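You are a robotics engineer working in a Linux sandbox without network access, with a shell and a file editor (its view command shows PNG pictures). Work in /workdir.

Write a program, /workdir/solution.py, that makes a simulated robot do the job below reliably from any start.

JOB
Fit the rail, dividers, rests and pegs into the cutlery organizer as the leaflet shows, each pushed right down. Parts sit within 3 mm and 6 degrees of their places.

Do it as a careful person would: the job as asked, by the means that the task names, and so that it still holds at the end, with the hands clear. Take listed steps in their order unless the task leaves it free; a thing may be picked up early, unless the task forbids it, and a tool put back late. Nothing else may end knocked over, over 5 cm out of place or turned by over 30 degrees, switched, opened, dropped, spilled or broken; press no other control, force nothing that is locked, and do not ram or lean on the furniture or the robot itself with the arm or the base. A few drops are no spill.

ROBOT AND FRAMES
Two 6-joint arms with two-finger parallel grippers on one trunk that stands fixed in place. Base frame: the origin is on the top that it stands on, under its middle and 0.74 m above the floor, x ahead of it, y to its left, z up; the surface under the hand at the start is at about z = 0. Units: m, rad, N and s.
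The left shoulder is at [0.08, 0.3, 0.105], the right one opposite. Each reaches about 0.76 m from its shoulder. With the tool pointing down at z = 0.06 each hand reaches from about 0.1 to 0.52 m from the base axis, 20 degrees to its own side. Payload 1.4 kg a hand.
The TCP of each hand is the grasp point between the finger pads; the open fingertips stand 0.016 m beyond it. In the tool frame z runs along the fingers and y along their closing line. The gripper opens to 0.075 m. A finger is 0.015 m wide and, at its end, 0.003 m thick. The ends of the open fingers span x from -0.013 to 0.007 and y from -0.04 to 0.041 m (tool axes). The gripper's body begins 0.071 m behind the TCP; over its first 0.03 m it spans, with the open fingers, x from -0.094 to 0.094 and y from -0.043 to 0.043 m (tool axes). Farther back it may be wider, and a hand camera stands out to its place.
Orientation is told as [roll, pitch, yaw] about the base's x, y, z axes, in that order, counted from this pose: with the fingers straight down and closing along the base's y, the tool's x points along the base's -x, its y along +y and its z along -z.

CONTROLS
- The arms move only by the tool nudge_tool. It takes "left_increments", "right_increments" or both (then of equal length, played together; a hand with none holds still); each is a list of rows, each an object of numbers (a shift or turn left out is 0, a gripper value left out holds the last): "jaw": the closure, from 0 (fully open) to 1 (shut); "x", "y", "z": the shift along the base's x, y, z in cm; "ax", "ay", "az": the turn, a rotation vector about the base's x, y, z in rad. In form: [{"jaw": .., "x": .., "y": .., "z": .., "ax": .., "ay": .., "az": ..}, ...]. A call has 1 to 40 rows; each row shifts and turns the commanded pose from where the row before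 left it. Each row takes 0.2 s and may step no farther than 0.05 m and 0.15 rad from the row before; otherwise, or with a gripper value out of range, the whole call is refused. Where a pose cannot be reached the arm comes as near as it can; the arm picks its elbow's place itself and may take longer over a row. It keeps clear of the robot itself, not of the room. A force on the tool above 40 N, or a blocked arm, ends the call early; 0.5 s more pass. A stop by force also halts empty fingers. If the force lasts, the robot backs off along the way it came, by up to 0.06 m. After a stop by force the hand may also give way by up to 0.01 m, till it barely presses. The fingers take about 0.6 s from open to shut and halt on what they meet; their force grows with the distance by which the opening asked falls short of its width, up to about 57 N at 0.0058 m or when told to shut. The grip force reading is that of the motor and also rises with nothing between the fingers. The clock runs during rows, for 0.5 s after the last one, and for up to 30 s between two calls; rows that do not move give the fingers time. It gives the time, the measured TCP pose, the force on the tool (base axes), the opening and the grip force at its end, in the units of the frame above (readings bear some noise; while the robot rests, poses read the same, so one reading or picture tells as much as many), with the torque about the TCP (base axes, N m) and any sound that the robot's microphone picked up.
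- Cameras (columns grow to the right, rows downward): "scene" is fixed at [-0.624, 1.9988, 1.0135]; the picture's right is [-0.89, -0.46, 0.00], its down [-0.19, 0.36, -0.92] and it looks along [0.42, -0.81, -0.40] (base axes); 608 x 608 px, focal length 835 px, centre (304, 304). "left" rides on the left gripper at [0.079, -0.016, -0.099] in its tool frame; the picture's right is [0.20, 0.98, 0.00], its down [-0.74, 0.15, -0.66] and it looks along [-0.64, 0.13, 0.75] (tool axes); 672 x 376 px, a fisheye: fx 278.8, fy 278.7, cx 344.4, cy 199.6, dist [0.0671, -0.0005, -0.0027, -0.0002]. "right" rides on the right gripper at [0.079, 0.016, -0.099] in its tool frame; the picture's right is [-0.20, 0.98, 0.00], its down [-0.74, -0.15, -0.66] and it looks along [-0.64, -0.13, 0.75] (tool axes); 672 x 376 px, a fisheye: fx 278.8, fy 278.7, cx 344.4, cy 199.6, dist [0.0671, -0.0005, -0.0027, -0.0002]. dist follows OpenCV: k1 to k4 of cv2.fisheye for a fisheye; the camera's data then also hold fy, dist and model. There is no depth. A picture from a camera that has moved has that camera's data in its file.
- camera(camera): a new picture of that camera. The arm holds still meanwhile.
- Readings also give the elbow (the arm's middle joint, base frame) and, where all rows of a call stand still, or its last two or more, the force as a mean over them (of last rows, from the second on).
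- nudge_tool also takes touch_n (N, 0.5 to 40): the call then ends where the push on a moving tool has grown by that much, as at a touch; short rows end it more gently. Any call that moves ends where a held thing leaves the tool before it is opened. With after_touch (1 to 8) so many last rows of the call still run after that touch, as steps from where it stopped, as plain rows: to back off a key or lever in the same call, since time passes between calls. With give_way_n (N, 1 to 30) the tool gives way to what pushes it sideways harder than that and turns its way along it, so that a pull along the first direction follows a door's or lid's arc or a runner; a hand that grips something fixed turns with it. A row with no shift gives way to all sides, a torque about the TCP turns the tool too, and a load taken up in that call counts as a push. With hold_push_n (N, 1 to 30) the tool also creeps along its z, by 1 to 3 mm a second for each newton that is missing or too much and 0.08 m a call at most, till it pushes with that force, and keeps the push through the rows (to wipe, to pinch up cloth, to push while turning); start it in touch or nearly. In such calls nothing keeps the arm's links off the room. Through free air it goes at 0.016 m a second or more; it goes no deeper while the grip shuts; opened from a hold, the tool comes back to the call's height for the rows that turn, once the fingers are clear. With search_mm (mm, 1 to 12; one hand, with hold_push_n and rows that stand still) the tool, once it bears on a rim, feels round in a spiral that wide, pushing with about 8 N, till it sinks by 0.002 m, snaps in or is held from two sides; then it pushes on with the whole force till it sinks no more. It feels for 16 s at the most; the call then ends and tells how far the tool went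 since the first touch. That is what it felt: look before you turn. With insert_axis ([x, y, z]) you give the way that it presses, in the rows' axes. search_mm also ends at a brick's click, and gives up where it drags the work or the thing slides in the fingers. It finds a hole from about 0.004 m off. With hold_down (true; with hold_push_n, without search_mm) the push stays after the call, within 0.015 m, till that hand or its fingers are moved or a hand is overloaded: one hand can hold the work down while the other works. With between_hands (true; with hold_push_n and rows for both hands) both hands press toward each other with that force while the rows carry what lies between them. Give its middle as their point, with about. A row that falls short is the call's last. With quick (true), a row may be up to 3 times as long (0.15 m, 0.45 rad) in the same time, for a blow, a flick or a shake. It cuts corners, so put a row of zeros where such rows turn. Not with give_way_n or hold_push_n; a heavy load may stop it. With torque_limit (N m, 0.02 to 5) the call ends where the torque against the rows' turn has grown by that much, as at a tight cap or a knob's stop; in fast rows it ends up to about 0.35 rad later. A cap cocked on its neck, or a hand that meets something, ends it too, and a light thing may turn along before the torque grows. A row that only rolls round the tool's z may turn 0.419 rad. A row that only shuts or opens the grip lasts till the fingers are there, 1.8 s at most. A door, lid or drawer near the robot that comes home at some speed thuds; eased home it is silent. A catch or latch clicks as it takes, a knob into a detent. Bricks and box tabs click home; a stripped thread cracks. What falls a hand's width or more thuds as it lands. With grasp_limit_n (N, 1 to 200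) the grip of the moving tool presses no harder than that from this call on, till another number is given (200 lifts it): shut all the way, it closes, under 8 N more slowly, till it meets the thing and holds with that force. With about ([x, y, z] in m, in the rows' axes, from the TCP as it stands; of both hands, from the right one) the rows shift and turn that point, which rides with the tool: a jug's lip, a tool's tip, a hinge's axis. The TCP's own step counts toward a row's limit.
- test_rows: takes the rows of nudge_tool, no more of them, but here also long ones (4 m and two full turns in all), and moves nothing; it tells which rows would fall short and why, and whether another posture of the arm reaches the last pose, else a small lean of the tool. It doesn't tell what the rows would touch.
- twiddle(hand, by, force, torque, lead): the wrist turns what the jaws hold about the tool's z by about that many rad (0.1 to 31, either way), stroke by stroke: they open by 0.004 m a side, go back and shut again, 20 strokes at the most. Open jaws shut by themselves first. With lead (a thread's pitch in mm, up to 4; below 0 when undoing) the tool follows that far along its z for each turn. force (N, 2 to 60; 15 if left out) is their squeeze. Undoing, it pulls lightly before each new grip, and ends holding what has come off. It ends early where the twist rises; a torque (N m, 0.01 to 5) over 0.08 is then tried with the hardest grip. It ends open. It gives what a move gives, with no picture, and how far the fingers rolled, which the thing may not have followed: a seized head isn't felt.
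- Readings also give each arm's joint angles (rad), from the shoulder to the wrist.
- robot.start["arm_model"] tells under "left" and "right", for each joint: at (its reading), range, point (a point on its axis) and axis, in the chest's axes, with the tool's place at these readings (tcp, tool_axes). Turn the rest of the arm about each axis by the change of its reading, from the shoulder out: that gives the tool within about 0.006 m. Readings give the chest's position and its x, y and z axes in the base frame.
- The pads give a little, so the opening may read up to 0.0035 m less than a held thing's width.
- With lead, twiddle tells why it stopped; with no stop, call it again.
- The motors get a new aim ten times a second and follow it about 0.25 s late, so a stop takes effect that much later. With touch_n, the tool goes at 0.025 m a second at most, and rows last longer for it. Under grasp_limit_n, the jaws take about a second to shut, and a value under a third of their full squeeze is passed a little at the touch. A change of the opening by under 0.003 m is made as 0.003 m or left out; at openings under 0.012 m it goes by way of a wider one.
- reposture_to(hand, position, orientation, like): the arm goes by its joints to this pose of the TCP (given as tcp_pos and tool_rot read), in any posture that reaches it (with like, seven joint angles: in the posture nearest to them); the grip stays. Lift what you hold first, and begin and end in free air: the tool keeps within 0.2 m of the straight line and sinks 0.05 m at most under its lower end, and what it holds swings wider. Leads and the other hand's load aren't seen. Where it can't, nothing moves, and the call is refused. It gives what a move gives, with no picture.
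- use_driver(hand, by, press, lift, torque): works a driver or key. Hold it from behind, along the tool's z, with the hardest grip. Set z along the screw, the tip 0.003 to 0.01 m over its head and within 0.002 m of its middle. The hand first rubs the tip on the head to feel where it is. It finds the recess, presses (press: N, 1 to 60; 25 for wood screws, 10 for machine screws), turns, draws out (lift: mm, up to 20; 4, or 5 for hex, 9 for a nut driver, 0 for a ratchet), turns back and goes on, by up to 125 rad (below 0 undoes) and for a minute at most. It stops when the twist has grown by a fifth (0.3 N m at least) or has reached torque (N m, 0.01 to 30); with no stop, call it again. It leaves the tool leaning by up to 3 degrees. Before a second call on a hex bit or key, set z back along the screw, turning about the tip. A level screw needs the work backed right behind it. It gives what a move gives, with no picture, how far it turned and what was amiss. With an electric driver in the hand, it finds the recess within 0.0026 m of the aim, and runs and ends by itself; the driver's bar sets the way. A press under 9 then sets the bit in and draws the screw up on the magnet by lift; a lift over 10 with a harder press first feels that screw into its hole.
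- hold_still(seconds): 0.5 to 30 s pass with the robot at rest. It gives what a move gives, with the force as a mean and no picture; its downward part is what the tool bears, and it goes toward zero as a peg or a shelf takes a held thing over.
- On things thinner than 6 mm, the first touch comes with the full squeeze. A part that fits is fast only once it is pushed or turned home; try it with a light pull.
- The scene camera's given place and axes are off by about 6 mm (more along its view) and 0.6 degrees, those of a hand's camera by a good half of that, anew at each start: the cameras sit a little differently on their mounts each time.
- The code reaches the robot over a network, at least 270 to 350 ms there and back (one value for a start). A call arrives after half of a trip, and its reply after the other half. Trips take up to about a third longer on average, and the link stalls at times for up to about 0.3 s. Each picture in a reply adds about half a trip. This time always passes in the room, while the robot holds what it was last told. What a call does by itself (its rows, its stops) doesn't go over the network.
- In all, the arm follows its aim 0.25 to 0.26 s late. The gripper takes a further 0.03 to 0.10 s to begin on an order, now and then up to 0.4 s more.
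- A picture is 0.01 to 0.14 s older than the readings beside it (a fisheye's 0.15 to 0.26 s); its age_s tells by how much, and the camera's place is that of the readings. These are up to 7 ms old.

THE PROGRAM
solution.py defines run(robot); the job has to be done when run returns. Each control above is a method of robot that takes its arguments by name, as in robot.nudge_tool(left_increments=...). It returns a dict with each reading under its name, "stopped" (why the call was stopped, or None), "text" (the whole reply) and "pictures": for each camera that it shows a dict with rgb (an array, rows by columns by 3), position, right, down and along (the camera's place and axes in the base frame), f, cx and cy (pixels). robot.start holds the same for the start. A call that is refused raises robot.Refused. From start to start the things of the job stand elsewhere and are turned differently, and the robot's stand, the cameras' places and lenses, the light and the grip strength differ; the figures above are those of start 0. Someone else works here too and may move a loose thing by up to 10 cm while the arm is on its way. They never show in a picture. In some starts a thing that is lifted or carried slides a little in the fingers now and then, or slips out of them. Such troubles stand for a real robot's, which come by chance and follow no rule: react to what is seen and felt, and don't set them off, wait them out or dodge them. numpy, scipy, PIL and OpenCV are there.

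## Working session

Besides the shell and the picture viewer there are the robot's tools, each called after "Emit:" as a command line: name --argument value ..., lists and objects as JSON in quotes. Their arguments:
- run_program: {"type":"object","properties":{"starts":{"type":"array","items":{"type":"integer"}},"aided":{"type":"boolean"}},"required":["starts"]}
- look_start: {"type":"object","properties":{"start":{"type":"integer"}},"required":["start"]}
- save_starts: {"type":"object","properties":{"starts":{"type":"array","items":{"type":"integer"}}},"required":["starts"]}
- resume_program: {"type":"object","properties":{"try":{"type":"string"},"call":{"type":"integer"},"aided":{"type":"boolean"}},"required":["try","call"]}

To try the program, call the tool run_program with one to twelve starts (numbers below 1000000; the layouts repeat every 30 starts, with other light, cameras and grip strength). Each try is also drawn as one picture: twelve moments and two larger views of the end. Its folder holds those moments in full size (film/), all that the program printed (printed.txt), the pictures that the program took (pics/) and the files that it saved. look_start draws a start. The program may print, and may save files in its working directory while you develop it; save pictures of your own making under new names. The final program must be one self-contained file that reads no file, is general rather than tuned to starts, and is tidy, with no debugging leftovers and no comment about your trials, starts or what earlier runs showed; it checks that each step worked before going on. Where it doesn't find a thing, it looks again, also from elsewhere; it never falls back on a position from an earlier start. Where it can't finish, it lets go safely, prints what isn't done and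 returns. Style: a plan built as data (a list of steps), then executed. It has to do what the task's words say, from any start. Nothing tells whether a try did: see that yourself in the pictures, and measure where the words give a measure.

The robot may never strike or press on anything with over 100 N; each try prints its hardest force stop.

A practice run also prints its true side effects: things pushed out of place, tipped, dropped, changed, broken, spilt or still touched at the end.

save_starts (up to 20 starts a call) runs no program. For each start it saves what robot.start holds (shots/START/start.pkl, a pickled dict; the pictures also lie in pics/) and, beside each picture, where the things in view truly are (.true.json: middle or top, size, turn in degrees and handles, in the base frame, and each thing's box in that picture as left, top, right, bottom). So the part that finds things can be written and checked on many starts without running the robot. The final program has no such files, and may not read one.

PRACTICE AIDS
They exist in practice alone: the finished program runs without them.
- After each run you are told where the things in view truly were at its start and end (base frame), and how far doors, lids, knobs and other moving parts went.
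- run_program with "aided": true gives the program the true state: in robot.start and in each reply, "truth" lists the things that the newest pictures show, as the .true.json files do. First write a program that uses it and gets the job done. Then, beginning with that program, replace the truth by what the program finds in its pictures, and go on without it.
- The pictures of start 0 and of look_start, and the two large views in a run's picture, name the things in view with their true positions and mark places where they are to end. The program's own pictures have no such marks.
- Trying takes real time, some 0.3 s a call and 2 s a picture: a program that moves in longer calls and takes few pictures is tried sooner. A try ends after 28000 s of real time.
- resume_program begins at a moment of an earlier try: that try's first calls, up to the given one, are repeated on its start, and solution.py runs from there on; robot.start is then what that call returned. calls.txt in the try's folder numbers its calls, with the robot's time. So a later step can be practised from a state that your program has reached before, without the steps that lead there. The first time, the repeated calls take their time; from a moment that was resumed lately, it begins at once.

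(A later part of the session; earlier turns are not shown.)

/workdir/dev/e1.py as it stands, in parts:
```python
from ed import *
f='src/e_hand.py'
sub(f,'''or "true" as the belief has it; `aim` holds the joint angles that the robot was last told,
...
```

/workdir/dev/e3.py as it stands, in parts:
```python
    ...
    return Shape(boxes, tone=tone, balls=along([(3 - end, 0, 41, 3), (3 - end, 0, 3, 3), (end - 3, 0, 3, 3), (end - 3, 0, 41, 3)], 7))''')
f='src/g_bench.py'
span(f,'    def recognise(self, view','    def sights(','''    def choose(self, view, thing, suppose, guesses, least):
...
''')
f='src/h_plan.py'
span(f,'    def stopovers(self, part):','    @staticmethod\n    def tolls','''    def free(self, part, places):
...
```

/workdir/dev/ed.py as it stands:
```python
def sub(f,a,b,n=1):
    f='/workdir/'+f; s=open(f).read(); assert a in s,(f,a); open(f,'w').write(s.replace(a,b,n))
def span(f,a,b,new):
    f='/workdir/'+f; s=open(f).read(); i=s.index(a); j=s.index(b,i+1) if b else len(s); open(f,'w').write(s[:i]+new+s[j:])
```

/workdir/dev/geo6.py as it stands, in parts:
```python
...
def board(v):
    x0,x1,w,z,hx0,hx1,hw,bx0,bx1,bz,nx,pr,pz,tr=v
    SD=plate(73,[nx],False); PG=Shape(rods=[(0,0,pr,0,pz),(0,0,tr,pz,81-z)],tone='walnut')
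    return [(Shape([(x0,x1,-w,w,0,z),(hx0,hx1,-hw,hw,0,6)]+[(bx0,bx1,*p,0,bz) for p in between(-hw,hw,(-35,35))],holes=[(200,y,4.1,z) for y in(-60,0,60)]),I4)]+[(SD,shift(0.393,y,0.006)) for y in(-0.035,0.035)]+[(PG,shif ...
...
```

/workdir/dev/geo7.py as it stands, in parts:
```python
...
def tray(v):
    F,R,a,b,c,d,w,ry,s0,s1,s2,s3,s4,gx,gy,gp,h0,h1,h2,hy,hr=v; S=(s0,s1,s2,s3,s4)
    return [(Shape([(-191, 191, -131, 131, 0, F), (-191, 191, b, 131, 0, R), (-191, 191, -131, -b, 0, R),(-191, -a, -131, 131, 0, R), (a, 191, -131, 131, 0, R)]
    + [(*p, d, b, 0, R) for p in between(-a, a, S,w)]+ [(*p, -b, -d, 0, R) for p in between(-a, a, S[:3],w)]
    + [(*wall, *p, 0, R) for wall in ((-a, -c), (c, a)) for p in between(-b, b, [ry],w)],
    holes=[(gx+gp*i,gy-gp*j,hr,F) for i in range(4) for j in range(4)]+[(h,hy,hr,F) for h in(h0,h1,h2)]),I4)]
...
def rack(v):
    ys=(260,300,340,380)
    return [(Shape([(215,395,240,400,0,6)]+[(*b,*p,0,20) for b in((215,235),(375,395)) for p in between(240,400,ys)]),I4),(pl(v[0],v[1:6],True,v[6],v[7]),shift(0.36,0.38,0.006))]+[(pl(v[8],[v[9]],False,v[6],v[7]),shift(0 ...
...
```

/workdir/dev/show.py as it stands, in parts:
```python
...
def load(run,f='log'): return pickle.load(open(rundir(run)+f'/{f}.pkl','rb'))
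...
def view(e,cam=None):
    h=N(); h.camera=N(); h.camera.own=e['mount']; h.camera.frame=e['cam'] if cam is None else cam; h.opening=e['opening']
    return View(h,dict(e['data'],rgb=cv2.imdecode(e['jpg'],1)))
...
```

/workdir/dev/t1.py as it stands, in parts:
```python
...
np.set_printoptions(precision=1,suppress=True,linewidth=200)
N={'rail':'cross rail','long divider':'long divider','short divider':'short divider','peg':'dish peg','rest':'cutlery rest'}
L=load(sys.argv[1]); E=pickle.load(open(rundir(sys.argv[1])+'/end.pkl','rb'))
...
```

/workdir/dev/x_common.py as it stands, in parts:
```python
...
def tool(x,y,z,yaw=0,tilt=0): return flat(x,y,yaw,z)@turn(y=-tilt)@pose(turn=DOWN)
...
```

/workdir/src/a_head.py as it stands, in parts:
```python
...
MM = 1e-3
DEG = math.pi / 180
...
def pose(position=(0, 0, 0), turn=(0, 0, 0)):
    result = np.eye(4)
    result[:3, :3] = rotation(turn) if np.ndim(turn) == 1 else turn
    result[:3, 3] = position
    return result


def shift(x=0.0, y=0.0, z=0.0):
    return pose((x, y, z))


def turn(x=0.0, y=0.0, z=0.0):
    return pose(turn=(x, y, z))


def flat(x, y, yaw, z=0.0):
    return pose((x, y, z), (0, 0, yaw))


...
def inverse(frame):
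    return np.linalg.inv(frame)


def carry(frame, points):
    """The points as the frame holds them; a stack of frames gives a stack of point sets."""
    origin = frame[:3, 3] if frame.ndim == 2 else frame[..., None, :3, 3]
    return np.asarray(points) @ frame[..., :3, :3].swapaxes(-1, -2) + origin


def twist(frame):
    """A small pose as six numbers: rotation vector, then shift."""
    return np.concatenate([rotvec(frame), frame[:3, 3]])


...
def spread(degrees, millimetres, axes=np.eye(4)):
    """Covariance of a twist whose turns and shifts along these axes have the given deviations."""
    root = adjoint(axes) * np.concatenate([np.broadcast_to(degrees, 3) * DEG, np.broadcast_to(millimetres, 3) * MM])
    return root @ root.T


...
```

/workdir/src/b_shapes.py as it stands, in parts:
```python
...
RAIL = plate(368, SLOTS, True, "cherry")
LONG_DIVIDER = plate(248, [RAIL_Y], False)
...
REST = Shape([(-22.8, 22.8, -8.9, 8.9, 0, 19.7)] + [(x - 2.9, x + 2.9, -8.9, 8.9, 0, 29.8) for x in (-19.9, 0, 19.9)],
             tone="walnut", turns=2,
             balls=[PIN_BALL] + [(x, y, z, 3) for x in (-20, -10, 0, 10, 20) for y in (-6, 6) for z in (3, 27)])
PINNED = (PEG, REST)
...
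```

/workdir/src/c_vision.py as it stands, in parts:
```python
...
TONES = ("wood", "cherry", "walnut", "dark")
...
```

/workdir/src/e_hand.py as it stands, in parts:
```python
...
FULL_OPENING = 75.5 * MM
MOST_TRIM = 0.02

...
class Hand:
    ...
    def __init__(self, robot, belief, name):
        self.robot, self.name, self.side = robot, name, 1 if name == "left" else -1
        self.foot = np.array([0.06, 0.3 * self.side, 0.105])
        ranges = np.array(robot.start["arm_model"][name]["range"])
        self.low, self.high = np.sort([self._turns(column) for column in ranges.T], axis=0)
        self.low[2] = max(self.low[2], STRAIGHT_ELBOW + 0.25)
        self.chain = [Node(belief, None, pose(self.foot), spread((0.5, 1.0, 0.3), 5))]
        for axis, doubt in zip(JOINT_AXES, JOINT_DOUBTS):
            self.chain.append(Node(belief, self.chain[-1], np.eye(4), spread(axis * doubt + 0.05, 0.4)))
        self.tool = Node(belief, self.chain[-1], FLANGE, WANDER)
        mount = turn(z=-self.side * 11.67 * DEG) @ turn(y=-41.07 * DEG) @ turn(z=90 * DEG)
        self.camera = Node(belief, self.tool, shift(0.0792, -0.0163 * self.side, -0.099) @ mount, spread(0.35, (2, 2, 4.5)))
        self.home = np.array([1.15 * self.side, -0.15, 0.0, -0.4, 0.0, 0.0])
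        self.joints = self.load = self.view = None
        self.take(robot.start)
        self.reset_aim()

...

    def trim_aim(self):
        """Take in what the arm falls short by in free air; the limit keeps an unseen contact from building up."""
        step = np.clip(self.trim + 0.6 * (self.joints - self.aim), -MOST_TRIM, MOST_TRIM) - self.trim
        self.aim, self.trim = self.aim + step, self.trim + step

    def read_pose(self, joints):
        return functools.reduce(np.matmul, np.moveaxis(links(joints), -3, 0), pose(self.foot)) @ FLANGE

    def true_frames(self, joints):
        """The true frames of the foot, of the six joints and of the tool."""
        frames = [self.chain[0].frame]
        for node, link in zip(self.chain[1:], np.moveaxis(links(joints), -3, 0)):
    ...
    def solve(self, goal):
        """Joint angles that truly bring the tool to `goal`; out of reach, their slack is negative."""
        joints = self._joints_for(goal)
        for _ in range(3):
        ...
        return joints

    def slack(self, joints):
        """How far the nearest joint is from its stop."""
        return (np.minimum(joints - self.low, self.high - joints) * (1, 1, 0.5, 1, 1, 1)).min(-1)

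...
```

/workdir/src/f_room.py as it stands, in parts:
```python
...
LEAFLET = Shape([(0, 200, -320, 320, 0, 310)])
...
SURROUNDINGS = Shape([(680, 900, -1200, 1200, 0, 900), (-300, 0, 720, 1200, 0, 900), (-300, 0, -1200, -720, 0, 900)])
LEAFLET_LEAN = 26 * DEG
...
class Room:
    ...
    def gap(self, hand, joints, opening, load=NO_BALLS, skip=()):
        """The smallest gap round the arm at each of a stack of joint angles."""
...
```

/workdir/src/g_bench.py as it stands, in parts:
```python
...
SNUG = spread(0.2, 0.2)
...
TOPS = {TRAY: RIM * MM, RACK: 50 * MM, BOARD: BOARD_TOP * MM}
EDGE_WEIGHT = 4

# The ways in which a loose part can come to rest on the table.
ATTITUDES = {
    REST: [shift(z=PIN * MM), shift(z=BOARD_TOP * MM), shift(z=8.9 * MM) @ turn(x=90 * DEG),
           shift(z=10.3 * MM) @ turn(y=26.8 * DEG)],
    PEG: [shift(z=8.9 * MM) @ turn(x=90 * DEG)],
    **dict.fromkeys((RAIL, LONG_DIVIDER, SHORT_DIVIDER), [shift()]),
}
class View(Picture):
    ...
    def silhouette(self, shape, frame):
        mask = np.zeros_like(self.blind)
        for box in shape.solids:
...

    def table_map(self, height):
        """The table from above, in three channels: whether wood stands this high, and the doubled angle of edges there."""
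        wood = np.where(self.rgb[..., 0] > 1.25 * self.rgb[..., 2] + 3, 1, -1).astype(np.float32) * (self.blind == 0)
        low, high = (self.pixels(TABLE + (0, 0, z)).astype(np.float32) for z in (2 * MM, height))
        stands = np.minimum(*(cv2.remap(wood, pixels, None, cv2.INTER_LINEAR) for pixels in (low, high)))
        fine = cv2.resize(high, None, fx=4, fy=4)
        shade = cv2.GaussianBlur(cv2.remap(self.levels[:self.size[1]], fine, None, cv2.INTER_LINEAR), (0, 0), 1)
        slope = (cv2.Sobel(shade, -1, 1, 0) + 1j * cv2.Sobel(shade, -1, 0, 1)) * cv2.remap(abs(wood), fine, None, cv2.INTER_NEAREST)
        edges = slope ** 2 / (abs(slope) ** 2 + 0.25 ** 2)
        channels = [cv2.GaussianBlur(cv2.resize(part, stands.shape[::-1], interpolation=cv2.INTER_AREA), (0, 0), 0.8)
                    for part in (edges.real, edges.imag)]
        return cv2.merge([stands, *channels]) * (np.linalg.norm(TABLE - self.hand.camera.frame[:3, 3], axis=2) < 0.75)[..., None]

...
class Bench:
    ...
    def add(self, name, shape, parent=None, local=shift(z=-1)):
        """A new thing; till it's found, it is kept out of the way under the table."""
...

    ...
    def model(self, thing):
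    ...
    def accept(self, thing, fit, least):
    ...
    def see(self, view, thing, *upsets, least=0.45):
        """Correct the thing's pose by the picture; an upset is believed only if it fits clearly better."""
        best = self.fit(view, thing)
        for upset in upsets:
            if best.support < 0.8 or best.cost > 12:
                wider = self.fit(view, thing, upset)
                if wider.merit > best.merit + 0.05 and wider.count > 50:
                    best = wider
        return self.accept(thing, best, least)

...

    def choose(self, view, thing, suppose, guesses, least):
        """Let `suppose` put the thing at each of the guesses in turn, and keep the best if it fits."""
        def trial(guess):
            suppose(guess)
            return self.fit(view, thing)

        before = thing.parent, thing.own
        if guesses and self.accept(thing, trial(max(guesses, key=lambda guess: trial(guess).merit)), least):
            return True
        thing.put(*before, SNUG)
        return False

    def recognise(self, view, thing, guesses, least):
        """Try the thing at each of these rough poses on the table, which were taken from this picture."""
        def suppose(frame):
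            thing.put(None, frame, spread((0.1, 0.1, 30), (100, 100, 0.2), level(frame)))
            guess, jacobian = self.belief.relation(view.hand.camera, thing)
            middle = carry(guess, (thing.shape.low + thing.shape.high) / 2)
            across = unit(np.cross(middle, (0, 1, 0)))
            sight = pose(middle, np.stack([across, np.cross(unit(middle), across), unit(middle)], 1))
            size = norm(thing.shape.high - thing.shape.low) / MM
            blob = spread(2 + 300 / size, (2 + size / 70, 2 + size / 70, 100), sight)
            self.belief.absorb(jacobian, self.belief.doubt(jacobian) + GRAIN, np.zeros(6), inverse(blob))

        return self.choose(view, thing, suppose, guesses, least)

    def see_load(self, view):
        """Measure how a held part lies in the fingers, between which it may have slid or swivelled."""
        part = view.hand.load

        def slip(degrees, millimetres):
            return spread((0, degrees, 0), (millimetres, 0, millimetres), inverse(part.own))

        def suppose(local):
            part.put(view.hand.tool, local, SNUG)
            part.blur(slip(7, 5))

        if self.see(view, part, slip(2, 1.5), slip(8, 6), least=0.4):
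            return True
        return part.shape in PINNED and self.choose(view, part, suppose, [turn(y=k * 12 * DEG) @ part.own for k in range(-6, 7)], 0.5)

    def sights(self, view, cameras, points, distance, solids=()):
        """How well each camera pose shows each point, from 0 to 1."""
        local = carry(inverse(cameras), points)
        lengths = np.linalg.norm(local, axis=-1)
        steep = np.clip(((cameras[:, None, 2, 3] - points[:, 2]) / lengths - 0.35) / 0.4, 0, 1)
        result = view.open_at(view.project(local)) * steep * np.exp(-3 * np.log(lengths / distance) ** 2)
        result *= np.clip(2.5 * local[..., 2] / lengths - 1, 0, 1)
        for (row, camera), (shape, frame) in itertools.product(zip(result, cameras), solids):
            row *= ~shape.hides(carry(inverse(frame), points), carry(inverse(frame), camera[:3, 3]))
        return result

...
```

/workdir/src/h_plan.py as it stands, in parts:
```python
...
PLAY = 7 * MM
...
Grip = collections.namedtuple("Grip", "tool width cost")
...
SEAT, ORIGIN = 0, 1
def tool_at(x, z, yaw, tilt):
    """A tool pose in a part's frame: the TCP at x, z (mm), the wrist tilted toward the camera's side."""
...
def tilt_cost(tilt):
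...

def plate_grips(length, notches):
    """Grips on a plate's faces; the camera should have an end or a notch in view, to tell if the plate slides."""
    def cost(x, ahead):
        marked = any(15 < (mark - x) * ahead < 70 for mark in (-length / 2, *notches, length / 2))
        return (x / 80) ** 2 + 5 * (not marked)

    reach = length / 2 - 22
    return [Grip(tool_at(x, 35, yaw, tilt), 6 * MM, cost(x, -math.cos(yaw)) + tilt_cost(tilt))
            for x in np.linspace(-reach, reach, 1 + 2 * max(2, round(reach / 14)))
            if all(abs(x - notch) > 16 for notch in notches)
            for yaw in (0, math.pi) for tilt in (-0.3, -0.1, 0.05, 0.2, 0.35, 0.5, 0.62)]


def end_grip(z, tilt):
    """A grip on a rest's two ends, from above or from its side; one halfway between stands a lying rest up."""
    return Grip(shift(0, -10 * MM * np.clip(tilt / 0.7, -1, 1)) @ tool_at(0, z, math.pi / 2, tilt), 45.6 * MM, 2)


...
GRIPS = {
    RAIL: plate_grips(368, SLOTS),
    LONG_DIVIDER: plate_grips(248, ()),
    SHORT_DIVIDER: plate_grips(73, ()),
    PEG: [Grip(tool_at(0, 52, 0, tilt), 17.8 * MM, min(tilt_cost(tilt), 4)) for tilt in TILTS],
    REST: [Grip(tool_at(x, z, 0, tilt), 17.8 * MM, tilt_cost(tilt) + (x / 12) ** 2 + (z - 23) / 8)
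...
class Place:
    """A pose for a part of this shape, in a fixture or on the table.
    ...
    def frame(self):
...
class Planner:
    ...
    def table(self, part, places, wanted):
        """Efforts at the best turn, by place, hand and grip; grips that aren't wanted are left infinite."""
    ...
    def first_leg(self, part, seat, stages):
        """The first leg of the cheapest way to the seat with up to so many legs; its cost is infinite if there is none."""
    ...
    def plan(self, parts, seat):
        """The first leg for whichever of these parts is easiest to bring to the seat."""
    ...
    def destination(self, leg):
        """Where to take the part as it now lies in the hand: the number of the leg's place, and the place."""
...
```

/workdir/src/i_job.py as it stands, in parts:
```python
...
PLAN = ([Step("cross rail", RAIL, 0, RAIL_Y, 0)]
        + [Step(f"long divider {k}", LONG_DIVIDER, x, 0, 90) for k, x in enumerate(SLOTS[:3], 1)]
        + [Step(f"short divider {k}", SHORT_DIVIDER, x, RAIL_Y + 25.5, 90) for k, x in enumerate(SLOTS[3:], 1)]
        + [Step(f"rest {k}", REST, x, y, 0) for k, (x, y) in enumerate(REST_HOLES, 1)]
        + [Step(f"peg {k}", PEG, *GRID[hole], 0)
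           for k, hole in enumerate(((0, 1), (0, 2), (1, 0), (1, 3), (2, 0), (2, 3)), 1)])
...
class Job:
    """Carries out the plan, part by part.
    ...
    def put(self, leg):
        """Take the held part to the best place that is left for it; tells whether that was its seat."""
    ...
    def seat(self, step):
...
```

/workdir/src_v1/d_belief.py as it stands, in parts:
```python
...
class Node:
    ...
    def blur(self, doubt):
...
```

```bash
cd /workdir/dev; cat p1.py lib.py ed.py mk.sh tr.sh show.py; cat ../shots/0/pics/000_scene.true.json | head -c 1500; echo; ls ../runs | tail -12
```

```text
from lib import *
def setup(s):
    class R: start=pickle.load(open(f'/workdir/shots/{s}/start.pkl','rb'))
    job=Job(R); b=job.bench
    T={}
    for f in glob.glob(f'/workdir/shots/{s}/pics/*.true.json'):
        j=json.load(open(f))
        for t in (j if isinstance(j,list) else j['things']): T[t['name'],tuple(t['centre'])]=t
    return job,list(T.values())
if __name__=='__main__': print(setup(0)[1][:2])
import sys,glob,pickle,json,time,os
import numpy as np,cv2
np.set_printoptions(precision=3,suppress=True,linewidth=170)
for _f in sorted(glob.glob('/workdir/src/*.py')): exec(compile(open(_f).read(),_f,'exec'))
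sys.path.insert(0,'/workdir/dev')
from mont import mont
def loadpic(f):
    j=json.load(open(f[:-4]+'.json')); j['rgb']=cv2.imread(f)[...,::-1]; return Picture(j)
def overlay(pic,items,k=1.5,gamma=0.75,crop=None,label=None):
    im=(255*(pic.rgb[...,::-1]/255.)**gamma).astype(np.uint8); im=np.ascontiguousarray(im)
    cs,_=cv2.findContours(pic.blind,cv2.RETR_LIST,cv2.CHAIN_APPROX_NONE); cv2.drawContours(im,cs,-1,(160,80,0),1)
    im=cv2.resize(im,None,fx=k,fy=k,interpolation=cv2.INTER_CUBIC)
    for it in items:
        shape,frame,col=it[:3]; up=it[3] if len(it)>3 else frame[:3,2]; scr=it[4] if len(it)>4 else ()
        c=Contour(pic,shape if isinstance(shape,list) else [(shape,np.eye(4))],frame,up,scr,700)
        for (u,v),sg in zip((pic.project(carry(frame,c.places))+0.5)*k-0.5,c.signed):
            cv2.circle(im,(int(round(u)),int(round(v))),1 if k>=2 else 0,col,-1)
            if k<2: im[int(round(v)):int(round(v))+2,int(round(u))]=col
    if crop: x0,y0,x1,y1=[int(v*k) for v in crop]; im=im[y0:y1,x0:x1].copy()
    if label: cv2.putText(im,label,(5,15),0,0.5,(0,255,255),1)
    return im
def ortho(pic,frame,org,ex,ey,xr,yr,res=0.4,grid=10,gamma=0.75):
    """rectify on a plane of the object frame (mm)"""
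    xs=np.arange(xr[0],xr[1],res); ys=np.arange(yr[1],yr[0],-res)
    X,Y=np.meshgrid(xs,ys); P=(np.array(org)+X[...,None]*np.array(ex)+Y[...,None]*np.array(ey))*MM
    m=pic.project(carry(frame,P)).astype(np.float32)
    im=cv2.remap(np.ascontiguousarray((255*(pic.rgb[...,::-1]/255.)**gamma).astype(np.uint8)),m[...,0],m[...,1],cv2.INTER_CUBIC)
    for x in np.arange(np.ceil(xr[0]/grid),xr[1]/grid)*grid:
        u=int(round((x-xr[0])/res))
        if round(x/grid)%2==0: cv2.putText(im,'%d'%round(x),(u-12,12),0,0.35,(0,255,255))
        for y in np.arange(np.ceil(yr[0]/grid),yr[1]/grid)*grid:
            cv2.circle(im,(u,int(round((yr[1]-y)/res))),1,(0,0,255),-1)
    for y in np.arange(np.ceil(yr[0]/grid),yr[1]/grid)*grid:
        if round(y/grid)%2==0: cv2.putText(im,'%d'%round(y),(0,int(round((yr[1]-y)/res))+4),0,0.35,(0,255,255))
    return im

I4=np.eye(4)
def tune(build,v0,views,sig=3.0,reaches=(5,4,3,2.5,2,1.5,1.5),names=None,start=None):
    """build(v)->model; views: list of [pic, frame, doubt, up, screens]; refines v and the frames"""
    from scipy.spatial import cKDTree
    v=np.array(v0,float); n=len(v); G=[w[1].copy() for w in views]
    for w,f in zip(views,start or []): w[1]=f
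    for reach in reaches:
        M=build(v); Ms=[build(v+1e-3*np.eye(n)[k]) for k in range(n)]
        A=np.diag(np.ones(n)/np.array(sig)**2); b=-A@(v-v0); keep=[]; sup=[]
        for w,g in zip(views,G):
            pic,fr,D,up,scr=w[:5]
            c=Contour(pic,M,fr,up,scr,900)
            if len(c.places)<12: keep.append(None); continue
            px,nr,mo=c.at(fr); off,cl=pic.find_edges(px,nr,c.signed,c.layer,reach)
            Jp=np.einsum('ni,nij->nj',nr,mo); Jv=np.zeros((len(px),n))
            for k,m in enumerate(Ms):
                pl=np.vstack([carry(l,sh.outline(inverse(fr@l)[:3,3],inverse(fr@l)[:3,:3]@up)[0]) for sh,l in m])
                d,i=cKDTree(pl).query(c.places); Jv[:,k]=np.where(d<1e-5,((pic.project(carry(fr,pl[i]))-px)*nr).sum(1)/1e-3,0)
            W=cl/(1+(off/(0.45*reach))**2)**2/(0.25*reach)**2*0.3; Pi=np.linalg.inv(D)
            App=Jp.T@(Jp*W[:,None])+Pi; Apv=Jp.T@(Jv*W[:,None]); bp=Jp.T@(W*off)-Pi@twist(fr@inverse(g))
            K=np.linalg.solve(App,Apv); A+=Jv.T@(Jv*W[:,None])-Apv.T@K; b+=Jv.T@(W*off)-K.T@bp; keep.append((np.linalg.solve(App,bp),K))
            sup.append(np.mean(np.minimum(2*cl,1)*np.exp(-0.5*(off/0.6)**2)))
        dv=np.linalg.solve(A,b); v+=dv
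        for w,k in zip(views,keep):
            if k is not None: w[1]=untwist(k[0]-k[1]@dv)@w[1]
    sd=np.sqrt(np.diag(np.linalg.inv(A)))
    print('support',np.round(np.percentile(sup,[0,10,50,100]),2)); print(' '.join('%s=%.2f(%.2f)'%(names[i] if names else i,v[i],sd[i]) for i in range(n)))
    return v
def sub(f,a,b,n=1):
    f='/workdir/'+f; s=open(f).read(); assert a in s,(f,a); open(f,'w').write(s.replace(a,b,n))
def span(f,a,b,new):
    f='/workdir/'+f; s=open(f).read(); i=s.index(a); j=s.index(b,i+1) if b else len(s); open(f,'w').write(s[:i]+new+s[j:])
#!/bin/bash
# usage: dev/mk.sh [experiment.py]
cd /workdir; cat src/*.py $1 > solution.py; python3 -m py_compile solution.py && wc -l solution.py
#!/bin/bash
# tr.sh RUN_START from-pattern lines
f=/workdir/runs/${1%_*}_start${1#*_}/trace.txt
grep -v "footprint\|   fit .*[^T]$\|\] put $\|\] plan $\|TROUBLE in put\| sink " $f | grep -v "^ *File\|^   [^f]*$\|^    \|END" | awk "/$2/{p=1} p" | head -${3:-40} | sed 's/  */ /g; s/\[ /[/g; s/ t[0-9]* p/ p/' | cut -c1-${4:-150}
from lib import *
SH={'organizer':TRAY,'rack':RACK,'board':BOARD,'rail':RAIL,'long divider':LONG_DIVIDER,'short divider':SHORT_DIVIDER,'peg':PEG,'rest':REST}
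def rundir(run): return '/workdir/runs/%s_start%s'%tuple(run.split('_'))
def load(run,f='log'): return pickle.load(open(rundir(run)+f'/{f}.pkl','rb'))
def pic(e):
    d=dict(e['data'],rgb=cv2.imdecode(e['jpg'],1)); p=Picture(d); p.cover_gripper(e['mount'],e['opening']); return p
class N: pass
def view(e,cam=None):
    h=N(); h.camera=N(); h.camera.own=e['mount']; h.camera.frame=e['cam'] if cam is None else cam; h.opening=e['opening']
    return View(h,dict(e['data'],rgb=cv2.imdecode(e['jpg'],1)))
def draw(L,i,k=1.3,crop=None,lines=True):
    e=L[i]; p=pic(e); C=inverse(e['cam'])
    al=[(SH[n],C@f) for n,f in e['things'] if f[2,3]>-0.5]
    return overlay(p,[(s,f,(0,255,0) if j<3 else(0,0,255),C[:3,2],al[:j]+al[j+1:]) for j,(s,f) in enumerate(al)] if lines else [],k=k,crop=crop,label=str(i))
def model_of(f):
    T=f['things']; k=f['thing']; return [(SH[T[k][0]],I4)]+[(SH[n],inverse(T[k][1])@g) for (n,g),p in zip(T,f['parents']) if p==k]
def screens_of(f):
    T=f['things']; k=f['thing']; C=inverse(f['cam']); return [(SH[n],C@g) for j,((n,g),p) in enumerate(zip(T,f['parents'])) if j!=k and p!=k]
def backing(e,f,k=1.0,crop=None,label=''):
    p=pic(e); C=inverse(f['cam']); c=Contour(p,model_of(f),f['frame'],C[:3,2],screens_of(f),900)
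    im=overlay(p,[],k=k)
    if len(c.places)>=12:
        px,nr,_=c.at(f['frame']); off,cl=p.find_edges(px,nr,c.signed,c.layer,1.2); s=np.minimum(2*cl,1)*np.exp(-0.5*(off/0.6)**2)
        for (u,v),q,sg in zip((px+0.5)*k-0.5,s,c.signed): cv2.circle(im,(int(round(u)),int(round(v))),1,(0,255,0) if q>0.5 else (0,0,255) if sg else (255,0,255),-1)
    if crop: x0,y0,x1,y1=[int(v*k) for v in crop]; im=im[y0:y1,x0:x1].copy()
    cv2.putText(im,'%s %.2f n%d'%(label,f['support'],f['count']),(5,15),0,0.5,(0,255,255),1); return im
if __name__=='__main__':
    L=load(sys.argv[1]); print(len(L))
    k=float(sys.argv[2]); crop=eval(os.environ.get('CROP','None'))
    one=lambda i: backing(L[int(i.split(':')[0])],L[int(i.split(':')[0])]['fits'][int(i.split(':')[1])],k,crop,i) if ':' in i else draw(L,int(i.rstrip('r')),k,crop,not i.endswith('r'))
    mont([one(i) for i in sys.argv[3:]],'/workdir/pics/a.png',int(os.environ.get('COLS',2)))
{"time_s": 0.0, "things": [{"name": "cutlery organizer", "centre": [0.303, 0.211, 0.03], "size": [0.382, 0.262, 0.059], "yaw": -73.0, "tilt": 0, "foot_top_z": [0.0, 0.059], "box": [242, 296, 355, 385]}, {"name": "cross rail", "centre": [0.36, 0.58, 0.028], "size": [0.368, 0.006, 0.044], "yaw": 0.0, "tilt": 0, "foot_top_z": [0.006, 0.05], "box": [149, 369, 283, 422]}, {"name": "long divider", "centre": [0.305, 0.54, 0.028], "size": [0.248, 0.006, 0.044], "yaw": 0.0, "tilt": 0, "foot_top_z": [0.006, 0.05], "box": [197, 373, 289, 413]}, {"name": "long divider", "centre": [0.305, 0.5, 0.028], "size": [0.248, 0.006, 0.044], "yaw": 0.0, "tilt": 0, "foot_top_z": [0.006, 0.05], "box": [207, 366, 297, 405]}, {"name": "long divider", "centre": [0.305, 0.46, 0.028], "size": [0.248, 0.006, 0.044], "yaw": 0.0, "tilt": 0, "foot_top_z": [0.006, 0.05], "box": [216, 359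, 305, 397]}, {"name": "short divider", "centre": [0.393, -0.085, 0.028], "size": [0.073, 0.006, 0.044], "yaw": 0.0, "tilt": 0, "foot_top_z": [0.006, 0.05], "box": [314, 284, 337, 300]}, {"name": "short divider", "centre": [0.393, -0.155, 0.028], "size": [0.073, 0.006, 0.044], "yaw": 0.0, "tilt": 0, "foot_top_z": [0.006, 0.05], "box": [325, 276, 340, 293]}, {"name": "dish peg", "centre": [0.26, -0.065, 0.043], "size": [0.018, 0.018, 0.076], "yaw": -90.0, "tilt": 0, "foot_top_z": [0.006, 0.081]}, {"name": "dish peg", "centre": [0.26, -0.12, 0.043], "size": [0.018, 0.018, 0.076], "yaw": -90.0, "tilt": 0, "foot_top_z": [0.006, 0.0
017_start1
017_start12
017_start2
017_start9
018_start1
018_start12
018_start2
018_start3
018_start4
018_start5
018_start6
018_start7
```

```bash
cd /workdir; for d in runs/018_*; do echo $d; grep -E "=====|thread gate" $d/trace.txt | awk '/=====/{if(l)printf "%s | ", l; l=substr($6,1,4)":"; next} {l=l ($NF=="ok" ? "+" : "x")} END{print l}'; done
```

```text
runs/018_start1
cros:+ | long:+x+ | long:++ | long:
runs/018_start12
cros:++ | long:++ | long:++ | long:++ | shor:++ | shor:++ | rest:+x++x+++++++xxx
runs/018_start2
cros:+ | long:++ | long:x+x+ | long:xxxxxxx+x+xxx+++ | shor:++ | shor:++ | rest:+++x+
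runs/018_start3
cros:x+ | long:++ | long:++ | long:x++ | shor:++ | shor:++ | rest:++++++
runs/018_start4
cros:+ | long:++ | long:xx+++ | long:+x+ | shor:++ | shor:++ | rest:++++ | rest:+++
runs/018_start5
cros:+++xxxxxxxxxxxxxxxxxxxx+ | long:++ | long:++ | long:++ | shor:++ | shor:++ | rest:++xx++++++
runs/018_start6
cros:+ | long:++ | long:++ | long:++ | shor:++ | shor:++ | rest:++ | rest:+++ | rest:++xx+ | peg:+ | peg:+ | peg:+ | peg:xxxxx+ | peg:+ | peg:+
runs/018_start7
cros:+ | long:xxxxxxxxxxxxxx
```

```bash
cd /workdir/dev; cp -r ../src ../src_018; cat > e5.py <<'EOF'
from ed import *
# tint
sub('src/g_bench.py','''    def table_map(self, height):''','''    def tint(self, model, frame):
        """How strongly the model's coloured parts show their own tone, at this pose in the camera's frame."""
        layers = np.split(self.levels, len(TONES))
        levels = [layers[TONES.index(shape.tone)][self.silhouette(shape, self.hand.camera.frame @ frame @ local) > self.blind]
                  for shape, local in model if shape.tone != "wood"]
        return sum(map(np.sum, levels)) / (1 + sum(map(len, levels)))

    def table_map(self, height):''')
span('src/g_bench.py','    def choose(','    def recognise(','''    def choose(self, view, thing, suppose, guesses, least):
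        """Let `suppose` put the thing at each of the guesses in turn, and keep the best if it fits."""
        def trial(guess):
            suppose(guess)
            return self.fit(view, thing)

        def worth(guess):
            fit = trial(guess)
            return fit.merit + 0.3 * view.tint(self.model(thing), fit.frame)

        before = thing.parent, thing.own
        if guesses:
            fit = trial(max(guesses, key=worth))
            if fit.count > PLAIN and self.accept(thing, fit, least):
                return True
        thing.put(*before, SNUG)
        return False

''')
sub('src/g_bench.py','EDGE_WEIGHT = 4\n','EDGE_WEIGHT = 4\nPLAIN = 50  # a thing with fewer edge points in a picture than this is as good as hidden\n')
sub('src/g_bench.py','wider.count > 50','wider.count > PLAIN')
span('src/g_bench.py','    def see_load(','    def sights(','''    def see_load(self, view):
        """Measure how a held part lies in the fingers; false if it isn't where it should show."""
        part = view.hand.load

        def slip(degrees, millimetres):
            return spread((0, degrees, 0), (millimetres, 0, millimetres), inverse(part.own))

        def suppose(local):
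            part.put(view.hand.tool, local, SNUG)
            part.blur(slip(7, 5))

        if self.fit(view, part).count < PLAIN or self.see(view, part, slip(2, 1.5), slip(8, 6), least=0.4):
            return True
        return part.shape in PINNED and self.choose(view, part, suppose, [turn(y=k * 12 * DEG) @ part.own for k in range(-6, 7)], 0.55)

''')
# elbow
sub('src/e_hand.py','STRAIGHT_ELBOW + 0.25','STRAIGHT_ELBOW + 0.5')
sub('src/e_hand.py','(1, 1, 0.5, 1, 1, 1)','(1, 1, 0.6, 1, 1, 1)')
sub('src/e_hand.py','MOST_TRIM = 0.02','MOST_TRIM = np.array([0.02, 0.04, 0.06, 0.04, 0.025, 0.025])')
span('src/e_hand.py','    def trim_aim(','    def read_pose(','''    def trim_aim(self):
        """Take in what the arm falls short by in free air; the limit keeps an unseen contact from building up."""
        trim = self.trim + 0.6 * (self.joints - self.aim)
        trim /= max(1, (abs(trim) / MOST_TRIM).max())
        self.aim, self.trim = self.aim + trim - self.trim, trim

    def lag(self):
        """The twist by which the tool is off its aim, in the tool's frame."""
        return twist(inverse(self.read_pose(self.aim)) @ self.read_pose(self.joints))

''')
# grips
span('src/h_plan.py','def plate_grips(','def end_grip(','''def plate_grips(length, notches):
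    """Grips on a plate's faces. The camera should see enough of the plate to tell where its far end is,
    and an end or a notch, to tell if it slides."""
    def cost(x, ahead):
        shown = min(80, length / 2 - x * ahead)
        marked = any(15 < (mark - x) * ahead < 70 for mark in (-length / 2, *notches, length / 2))
        return 1.5 * ((length / 2 + abs(x)) / shown / 3) ** 2 + 4 * (not marked) + (x / 120) ** 2

    reach = length / 2 - 22
    return [Grip(tool_at(x, 35, yaw, tilt), 6 * MM, cost(x, -math.cos(yaw)) + tilt_cost(tilt))
            for x in np.linspace(-reach, reach, 1 + 2 * max(2, round(reach / 14)))
            if all(abs(x - notch) > 16 for notch in notches)
            for yaw in (0, math.pi) for tilt in (-0.3, -0.1, 0.05, 0.2, 0.35, 0.5, 0.62)]


''')
EOF
python3 e5.py; cat > p1.py <<'EOF'
from lib import *
def truth(s):
    T={}
    for f in glob.glob(f'/workdir/shots/{s}/pics/*.true.json'):
        for t in json.load(open(f))['things']: T[t['name'],tuple(t['centre'])]=t
    return list(T.values())
def setup(s):
    class R: start=pickle.load(open(f'/workdir/shots/{s}/start.pkl','rb'))
    job=Job(R); b=job.bench; T=truth(s)
    by=lambda n:[t for t in T if t['name']==n]
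    t=by('cutlery organizer')[0]; b.tray.put(None,flat(*t['centre'][:2],t['yaw']*DEG),SNUG)
    r=by('cross rail')[0]; b.rack.put(None,flat(r['centre'][0]-0.055,r['centre'][1]-0.06,0),SNUG)
    sd=by('short divider'); b.board.put(None,flat(sd[0]['centre'][0]-0.088,np.mean([u['centre'][1] for u in sd]),0),SNUG)
    b.middle=(b.rack.frame[1,3]+b.board.frame[1,3])/2
    front = max(carry(f.frame, f.shape.corners)[:, 0].max() for f in (b.tray,b.rack,b.board)) + 0.015
    b.room.fences = [(SURROUNDINGS, shift(y=b.middle)),(LEAFLET, shift(front, b.tray.frame[1, 3]) @ turn(y=LEAFLET_LEAN))]
    for u in by('cutlery rest'):
        k=2 if u['tilt']>60 else 3 if u['tilt']>10 else 0 if u['centre'][2]<0.023 else 1
        F=turn(z=u['yaw']*DEG)@ATTITUDES[REST][k]; c=carry(F,(0,0,0.01))
        b.add('rest',REST).put(None,shift(u['centre'][0]-c[0],u['centre'][1]-c[1])@F,SNUG)
    return job,T
def simulate(s):
    job,T=setup(s); b=job.bench; out=[]
    for st in PLAN:
        spare=[t for t in b.things if t.shape is st.shape and t not in job.fitted.values()]; txt=''
        for k in range(5):
            try:
                leg=job.planner.plan(spare,job.seat(st)); p=leg.part; spare=[p]
                if not k: txt+='%.0f'%leg.cost
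                p.put(leg.hand.tool,inverse(leg.grip.tool),SNUG); leg.hand.load=p
                n,pl=job.planner.destination(leg); leg.hand.load=None; p.put(pl.fixture,pl.local,SNUG); txt+=leg.hand.name[0]
                if st.shape in (RAIL,LONG_DIVIDER): txt+='%+.0f'%(leg.grip.tool[0,3]*1000*np.sign(leg.grip.tool[0,0]))
                if n==SEAT: job.fitted[st]=p; break
            except Trouble as e: txt+='FAIL'; break
        out.append(txt)
    print(s,' '.join(out),'n%d'%len([t for t in b.things if t.shape is REST]),flush=True)
if __name__=='__main__':
    for s in sys.argv[1:]:
        t0=time.time(); simulate(int(s))
EOF
python3 -c "
from p1 import *
for s in (0,17,3): print([(t['name'],t['centre'],t['yaw'],t['tilt']) for t in truth(s) if 'rest' in t['name']])
print(set(t['name'] for t in truth(0)))
"; time python3 p1.py 0
```

```text
[('cutlery rest', [0.14, -0.092, 0.009], -75.0, 90), ('cutlery rest', [0.087, -0.153, 0.02], 177.0, 0), ('cutlery rest', [0.249, -0.264, 0.02], -14.0, 0)]
[('cutlery rest', [0.161, -0.059, 0.02], 137.0, 27), ('cutlery rest', [0.148, -0.149, 0.02], 165.0, 0), ('cutlery rest', [0.261, -0.323, 0.02], -80.0, 0)]
[('cutlery rest', [0.135, -0.419, 0.02], -154.0, 0), ('cutlery rest', [0.106, -0.615, 0.02], -155.0, 0), ('cutlery rest', [0.196, -0.674, 0.02], 17.0, 0)]
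{'short divider', 'dish peg', 'cross rail', 'long divider', 'cutlery organizer', 'cutlery rest'}
0 8l+27 9l+58 8l+58 8l+58 17rl 17rl 10l 16rl 19rl 7l 7l 7l 7r 7l 7r n3
real	0m10.149s
user	0m10.410s
sys	0m0.100s
```

```bash
cd /workdir/dev; export OMP_NUM_THREADS=1 OPENBLAS_NUM_THREADS=1; (python3 p1.py $(seq 1 15) > /tmp/pa.txt 2>&1 &  python3 p1.py $(seq 16 29) > /tmp/pb.txt 2>&1; wait); cat /tmp/pa.txt /tmp/pb.txt
```

```text
1 8l+27 14l-44 14l-58 17l-73 17rl 17rl 8l 9l 17rl 6l 6l 6l 7l 7l 7l n3
2 8l+27 11r+58 21l+58l+0 21l+58l+0 9r 10r 8r 9r 34rrr 7r 7r 6r 7r 6r 7r n3
3 9l+81 8r+58 8r+58 9r+58 9r 9r 8r 9r 9r 7r 7r 7r 7r 7r 7r n3
4 18l+27r-27 12r-44 13r-44 13r-44 17rr 14r 8r 9r 18rr 6r 6r 6r 7r 6r 7r n3
5 11l+94 8r+58 8r+58 9r+58 9r 9r 8r 8r 33rrr 7r 7r 7r 6r 7r 7r n3
Traceback (most recent call last):
  File "/workdir/dev/p1.py", line 39, in <module>
    t0=time.time(); simulate(int(s))
                    ~~~~~~~~^^^^^^^^
  File "/workdir/dev/p1.py", line 28, in simulate
    leg=job.planner.plan(spare,job.seat(st)); p=leg.part; spare=[p]
  File "/workdir/src/h_plan.py", line 174, in plan
    best = min((self.first_leg(part, seat, stages) for part in parts), key=lambda leg: leg.cost)
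ValueError: min() iterable argument is empty
16 8l+27 10l+58 9l+58 8l+58 18rl 16r 9l 9l 11l 7l 7l 7l 6r 7l 6r n3
17 8l+27 8l+58 8l+58 8l+58 17rl 17rl 9l 17rl 17rl 7l 7l 7l 6r 7l 6r n3
Traceback (most recent call last):
  File "/workdir/dev/p1.py", line 39, in <module>
    t0=time.time(); simulate(int(s))
                    ~~~~~~~~^^^^^^^^
  File "/workdir/dev/p1.py", line 28, in simulate
    leg=job.planner.plan(spare,job.seat(st)); p=leg.part; spare=[p]
  File "/workdir/src/h_plan.py", line 174, in plan
    best = min((self.first_leg(part, seat, stages) for part in parts), key=lambda leg: leg.cost)
ValueError: min() iterable argument is empty
```

```bash
cd /workdir/dev; sed -i "s/        for k in range(5):/        for k in range(5 if spare else 0):/" p1.py; export OMP_NUM_THREADS=1 OPENBLAS_NUM_THREADS=1; (python3 p1.py $(seq 6 15) > /tmp/pa.txt 2>&1 &  python3 p1.py $(seq 18 29) > /tmp/pb.txt 2>&1; wait); cat /tmp/pa.txt /tmp/pb.txt
```

```text
6 8l+27 8l+58 8l+58 8l+58 9l 17rl 16rl 17rl  7l 7l 6l 7l 7l 7r n2
7 8l+27 8l+58 8l+58 8l+58 9l 10l 9l 9l 16rl 7l 7l 6l 7l 7l 7l n3
8 8l+27 8l+58 8l+58 8l+58 9r 9r 9l 11r  7r 7r 7r 6r 7r 6r n2
9 8l+27 8l+58 9l+58 10l+58 9l 10l 9l 9l 18rl 7l 7l 7l 7l 7l 7l n3
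10 9l-81 21l+58l+0 21l+58l+0 21l+58l+0 17rl 17rl 8r 9r 9r 7l 8l 7r 8l 7r 10l n3
11 8l+27 9l+58 10l+58 9l+58 9l 21rl 10l FAIL FAIL 7l 7l 6l 7r 7l 7r n2
12 8l+27 8l+58 8l+58 8l+58 17rl 17rl 10l 16rl 33rrl 7l 7l 7l 7r 7l 7r n3
13 8l+27 9l+58 8l+58 8l+58 17rl 17rl 9l 17rl 17rl 7l 7l 7l 6r 7l 6r n3
14 9l+27 8l+58 8r+58 9r+58 9r 9r 8r 8r 9r 7r 7r 7r 7r 7r 7r n3
15 8l+27 13l-44 14l-58 16l-73 18rl 17rl 8l 9l 13l 6l 6l 6l 7l 7l 7l n3
18 8l+27 8l+58 8l+58 9l+58 9r 9r 10r 9r  7r 7r 7r 6r 7r 6r n2
19 8l+27 9l+58 8l+58 8l+58 17rl 9r 9l 17rl 18rl 7l 7r 7l 6r 7r 6r n3
20 8l+27 8l+58 8l+58 8l+58 9l 10l 9l 9l 17rl 7l 7l 6l 7l 7l 7l n3
21 8l+27 8l+58 8l+58 8l+58 10r 9r 9l 12r 18rl 7r 7r 7r 6r 7r 6r n3
22 8l+27 8l+58 8l+58 8l+58 10r 9r 17rl 17rl 23rr 7r 7r 7r 6r 7r 6r n3
23 9r-40 8r+58 8r+58 8r+58 9r 9r 8r 9r 17rr 7r 7r 7r 7r 7r 7r n3
24 8l+27 8l+58 8l+58 8l+58 9l 10l 9l 9l 17rl 7l 7l 6l 7l 7l 7l n3
25 8l+27 8l+58 8l+58 8l+58 17rl 9r 9l 17rl 36lrl 7r 7r 7r 6r 7r 6r n3
26 8l+27 8l+58 8l+58 8l+58 17rl 18rr 9l 9l 19rl 7l 7l 7l 6r 8r 6r n3
27 8l+27 8l+58 8l+58 8l+58 9l 17rl 8l 18rl 34lll 7l 7l 7l 7l 7l 7r n3
28 8l+27 8l+58 8l+58 8l+58 17rl 17rl 11l 16rl 18rl 7l 7l 7l 6r 7l 6r n3
29 10l+81 8r+58 8r+58 9r+58 9r 9r 8r 9r 33rrr 7r 7r 7r 7r 7r 7r n3
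```

```bash
cd /workdir/dev; python3 -c "
from p1 import *
job,T=setup(11); b=job.bench
print([(t['name'],t['centre'],t['yaw'],t['tilt']) for t in T if 'rest' in t['name'] or 'org' in t['name']], b.board.frame[:3,3], b.rack.frame[:3,3])
p=[t for t in b.things if t.shape is REST and t.frame[2,2]<0.5][0]
for flip in (0,1):
    if flip: c=carry(p.frame,(0,0,0.01))*(1,1,0); p.put(None,pose(c)@turn(z=math.pi)@pose(-c)@p.frame,SNUG)
    E=job.planner.table(p,[Place(REST,None,p.own)],np.ones((2,len(GRIPS[REST])),bool))[0]
    print(flip,np.isfinite(E).sum(1),E.min(1))
    print(job.planner.first_leg(p,job.seat(PLAN[7]),3).cost,job.planner.first_leg(p,job.seat(PLAN[7]),4).cost)
"
```

```text
[('cutlery organizer', [0.275, 0.243, 0.03], -91.0, 0), ('cutlery rest', [-0.033, 0.113, 0.02], 119.0, 0), ('cutlery rest', [0.097, -0.018, 0.009], -97.0, 90)] [ 0.255 -0.07   0.   ] [0.255 0.57  0.   ]
0 [0 0] [inf inf]
inf inf
1 [0 7] [  inf 4.495]
26.246504947392047 26.246504947392047
```

Emit:
look_start --start 11

```text
time: 0.0
left_tcp_pos: [0.3975, 0.2975, 0.1227]
left_tool_rot: [-0.007, 0.0, 0.005]
left_ft_force: [0.4, -0.9, -0.1]
left_moment: [0.03, 0.0, 0.0]
left_gripper_width: 0.0749
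left_grasp_force: 0.1
left_joint angles: [0.003, 0.429, 0.0, 1.311, 1.401, 1.564, 0.009]
left_elbow: [0.1898, 0.299, 0.345]
right_tcp_pos: [0.4002, -0.2976, 0.1308]
right_tool_rot: [0.003, -0.008, -0.003]
right_ft_force: [0.5, -0.3, 0.9]
right_moment: [0.01, -0.01, 0.0]
right_gripper_width: 0.0749
right_grasp_force: 0.1
right_joint angles: [0.005, 0.435, 0.0, 1.271, 1.428, 1.567, 0.009]
right_elbow: [0.191, -0.299, 0.345]
chest position: [0.0001, -0.0002, 0.105]
chest axes: [[1.0, 0.0, 0.0], [0.0, 1.0, 0.0], [0.0, 0.0, 1.0]]
pictures: runs/019_start11/pics/000_scene.png, runs/019_start11/pics/000_right.png, runs/019_start11/pics/000_left.png
```

View /workdir/runs/019_start11/pics/000_scene.png

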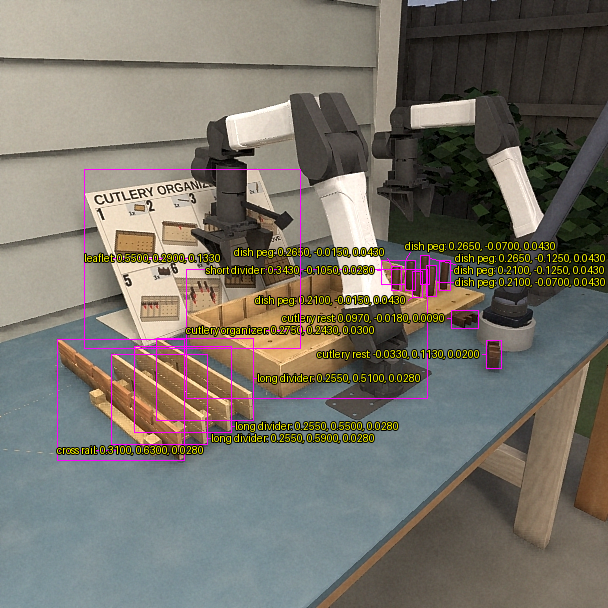

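```bash
cd /workdir/dev; python3 -c "
from p1 import *
job,T=setup(11); b=job.bench
print(b.hands[0].low,b.hands[0].high)
for p in [t for t in b.things if t.shape is REST]:
    E=job.planner.table(p,[Place(REST,None,p.own)],np.ones((2,len(GRIPS[REST])),bool))[0]
    print(p.frame[:3,3],np.isfinite(E).sum(1),E.min(1))
p=[t for t in b.things if t.shape is REST and t.frame[2,2]<0.5][0]
for h in b.hands:
  for g in GRIPS[REST]:
    for tn in REST.turns:
      tool=p.frame@tn@g.tool
      if tool[2,2]<-0.4 and abs(tool[2,1])<0.2:
        j=h.solve(np.array([tool,shift(z=0.04)@tool])); 
        if h.slack(j).min()>-0.1 and abs(g.tool[2,3]-0.018)<1e-4: print(h.name,'%.2f'%math.acos(-tool[2,2]),j[0],h.slack(j),job.room.gap(h,j[0],g.width+2*PLAY,skip=[p]))
" | head -50
```

```text
[-3.019 -1.536 -0.831 -3.107 -1.536 -2.059] [ 2.583  2.059  1.484 -0.035  1.536  2.059]
[-0.033  0.113  0.01 ] [89  0] [0.816   inf]
[ 0.107 -0.019  0.009] [0 0] [inf inf]
left 0.45 [-1.169  0.521  0.183 -0.465 -0.39   0.999] [0.43  0.289] -0.018234079977074085
left 0.38 [-1.193  0.477  0.213 -0.501 -0.331  1.039] [0.467 0.323] -0.014990173064456564
left 0.30 [-1.22   0.436  0.241 -0.535 -0.27   1.078] [0.5   0.354] -0.018573940399341817
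left 0.23 [-1.249  0.397  0.268 -0.565 -0.207  1.116] [0.53  0.382] -0.021
left 0.15 [-1.28   0.362  0.293 -0.592 -0.141  1.153] [0.557 0.408] -0.021
left 0.08 [-1.312  0.33   0.316 -0.617 -0.074  1.189] [0.582 0.43 ] -0.021
left 0.00 [-1.347  0.302  0.338 -0.638 -0.004  1.225] [0.603 0.45 ] -0.021
left 0.07 [-1.383  0.277  0.358 -0.657  0.067  1.26 ] [0.622 0.468] -0.021
left 0.15 [-1.421  0.257  0.376 -0.672  0.14   1.296] [0.638 0.483] -0.021
left 0.22 [-1.459  0.241  0.393 -0.685  0.215  1.332] [0.65  0.495] -0.021
left 0.30 [-1.499  0.229  0.407 -0.695  0.29   1.368] [0.646 0.504] -0.021
left 0.37 [-1.539  0.223  0.42  -0.702  0.366  1.406] [0.638 0.51 ] -0.021
left 0.45 [-1.579  0.221  0.43  -0.705  0.443  1.445] [0.614 0.513] -0.021
left 0.52 [-1.619  0.225  0.438 -0.705  0.519  1.486] [0.573 0.512] -0.033345083115389744
left 0.60 [-1.659  0.233  0.443 -0.7    0.595  1.53 ] [0.53  0.508] -0.04
left 0.67 [-1.698  0.247  0.446 -0.69   0.671  1.577] [0.483 0.483] -0.04
left 0.75 [-1.735  0.267  0.446 -0.674  0.745  1.628] [0.432 0.432] -0.04
left 0.82 [-1.771  0.292  0.442 -0.651  0.818  1.684] [0.375 0.375] -0.04
left 0.90 [-1.805  0.325  0.434 -0.621  0.888  1.748] [0.311 0.311] -0.04
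left 0.97 [-1.836  0.365  0.424 -0.583  0.956  1.821] [0.238 0.238] -0.04
left 1.05 [-1.866  0.413  0.407 -0.531  1.021  1.906] [0.153 0.153] -0.04
left 1.12 [-1.893  0.468  0.384 -0.461  1.081  2.007] [0.052 0.052] -0.04
left 1.12 [-2.008  0.747  0.336 -0.513  1.028 -0.928] [0.478 0.355] -0.04779683194127705
left 1.05 [-2.     0.682  0.367 -0.569  0.97  -1.008] [0.534 0.405] -0.04
left 0.97 [-1.988  0.622  0.392 -0.612  0.91  -1.077] [0.578 0.443] -0.04
left 0.90 [-1.974  0.566  0.413 -0.645  0.848 -1.138] [0.61  0.471] -0.04
left 0.82 [-1.957  0.515  0.429 -0.671  0.784 -1.193] [0.632 0.493] -0.04
left 0.75 [-1.938  0.469  0.443 -0.692  0.719 -1.243] [0.625 0.51 ] -0.04
left 0.67 [-1.915  0.427  0.453 -0.707  0.651 -1.29 ] [0.618 0.522] -0.04
left 0.60 [-1.89   0.389  0.46  -0.716  0.583 -1.334] [0.614 0.529] -0.04
left 0.52 [-1.863  0.354  0.464 -0.721  0.513 -1.375] [0.612 0.533] -0.04
left 0.45 [-1.833  0.323  0.465 -0.722  0.441 -1.416] [0.611 0.532] -0.04
left 0.37 [-1.801  0.297  0.464 -0.719  0.369 -1.455] [0.605 0.529] -0.04
left 0.30 [-1.767  0.275  0.46  -0.713  0.295 -1.493] [0.566 0.522] -0.04
left 0.22 [-1.731  0.258  0.454 -0.704  0.221 -1.532] [0.528 0.512] -0.04
left 0.15 [-1.694  0.245  0.446 -0.692  0.146 -1.57 ] [0.489 0.489] -0.04
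left 0.07 [-1.655  0.238  0.436 -0.676  0.071 -1.609] [0.451 0.451] -0.04
left 0.00 [-1.615  0.235  0.423 -0.658 -0.004 -1.648] [0.411 0.411] -0.028919230949193526
left 0.08 [-1.575  0.238  0.408 -0.636 -0.079 -1.689] [0.371 0.371] -0.024
left 0.15 [-1.535  0.245  0.39  -0.611 -0.152 -1.731] [0.329 0.329] -0.024
left 0.23 [-1.495  0.258  0.371 -0.583 -0.225 -1.774] [0.286 0.286] -0.024
left 0.30 [-1.455  0.275  0.349 -0.551 -0.295 -1.819] [0.24 0.24] -0.021283216844682748
left 0.38 [-1.417  0.297  0.325 -0.515 -0.364 -1.867] [0.193 0.193] -0.013620163677136376
left 0.45 [-1.379  0.325  0.299 -0.474 -0.431 -1.917] [0.142 0.142] -0.02093164790840633
right 0.45 [ 1.089  0.318  0.481 -0.629  0.423 -1.175] [0.594 0.439] -0.018234079977074158
right 0.38 [ 1.121  0.279  0.495 -0.646  0.358 -1.22 ] [0.593 0.454] -0.014990173064456573
right 0.30 [ 1.155  0.244  0.506 -0.659  0.291 -1.263] [0.586 0.465] -0.014674121410377088
```

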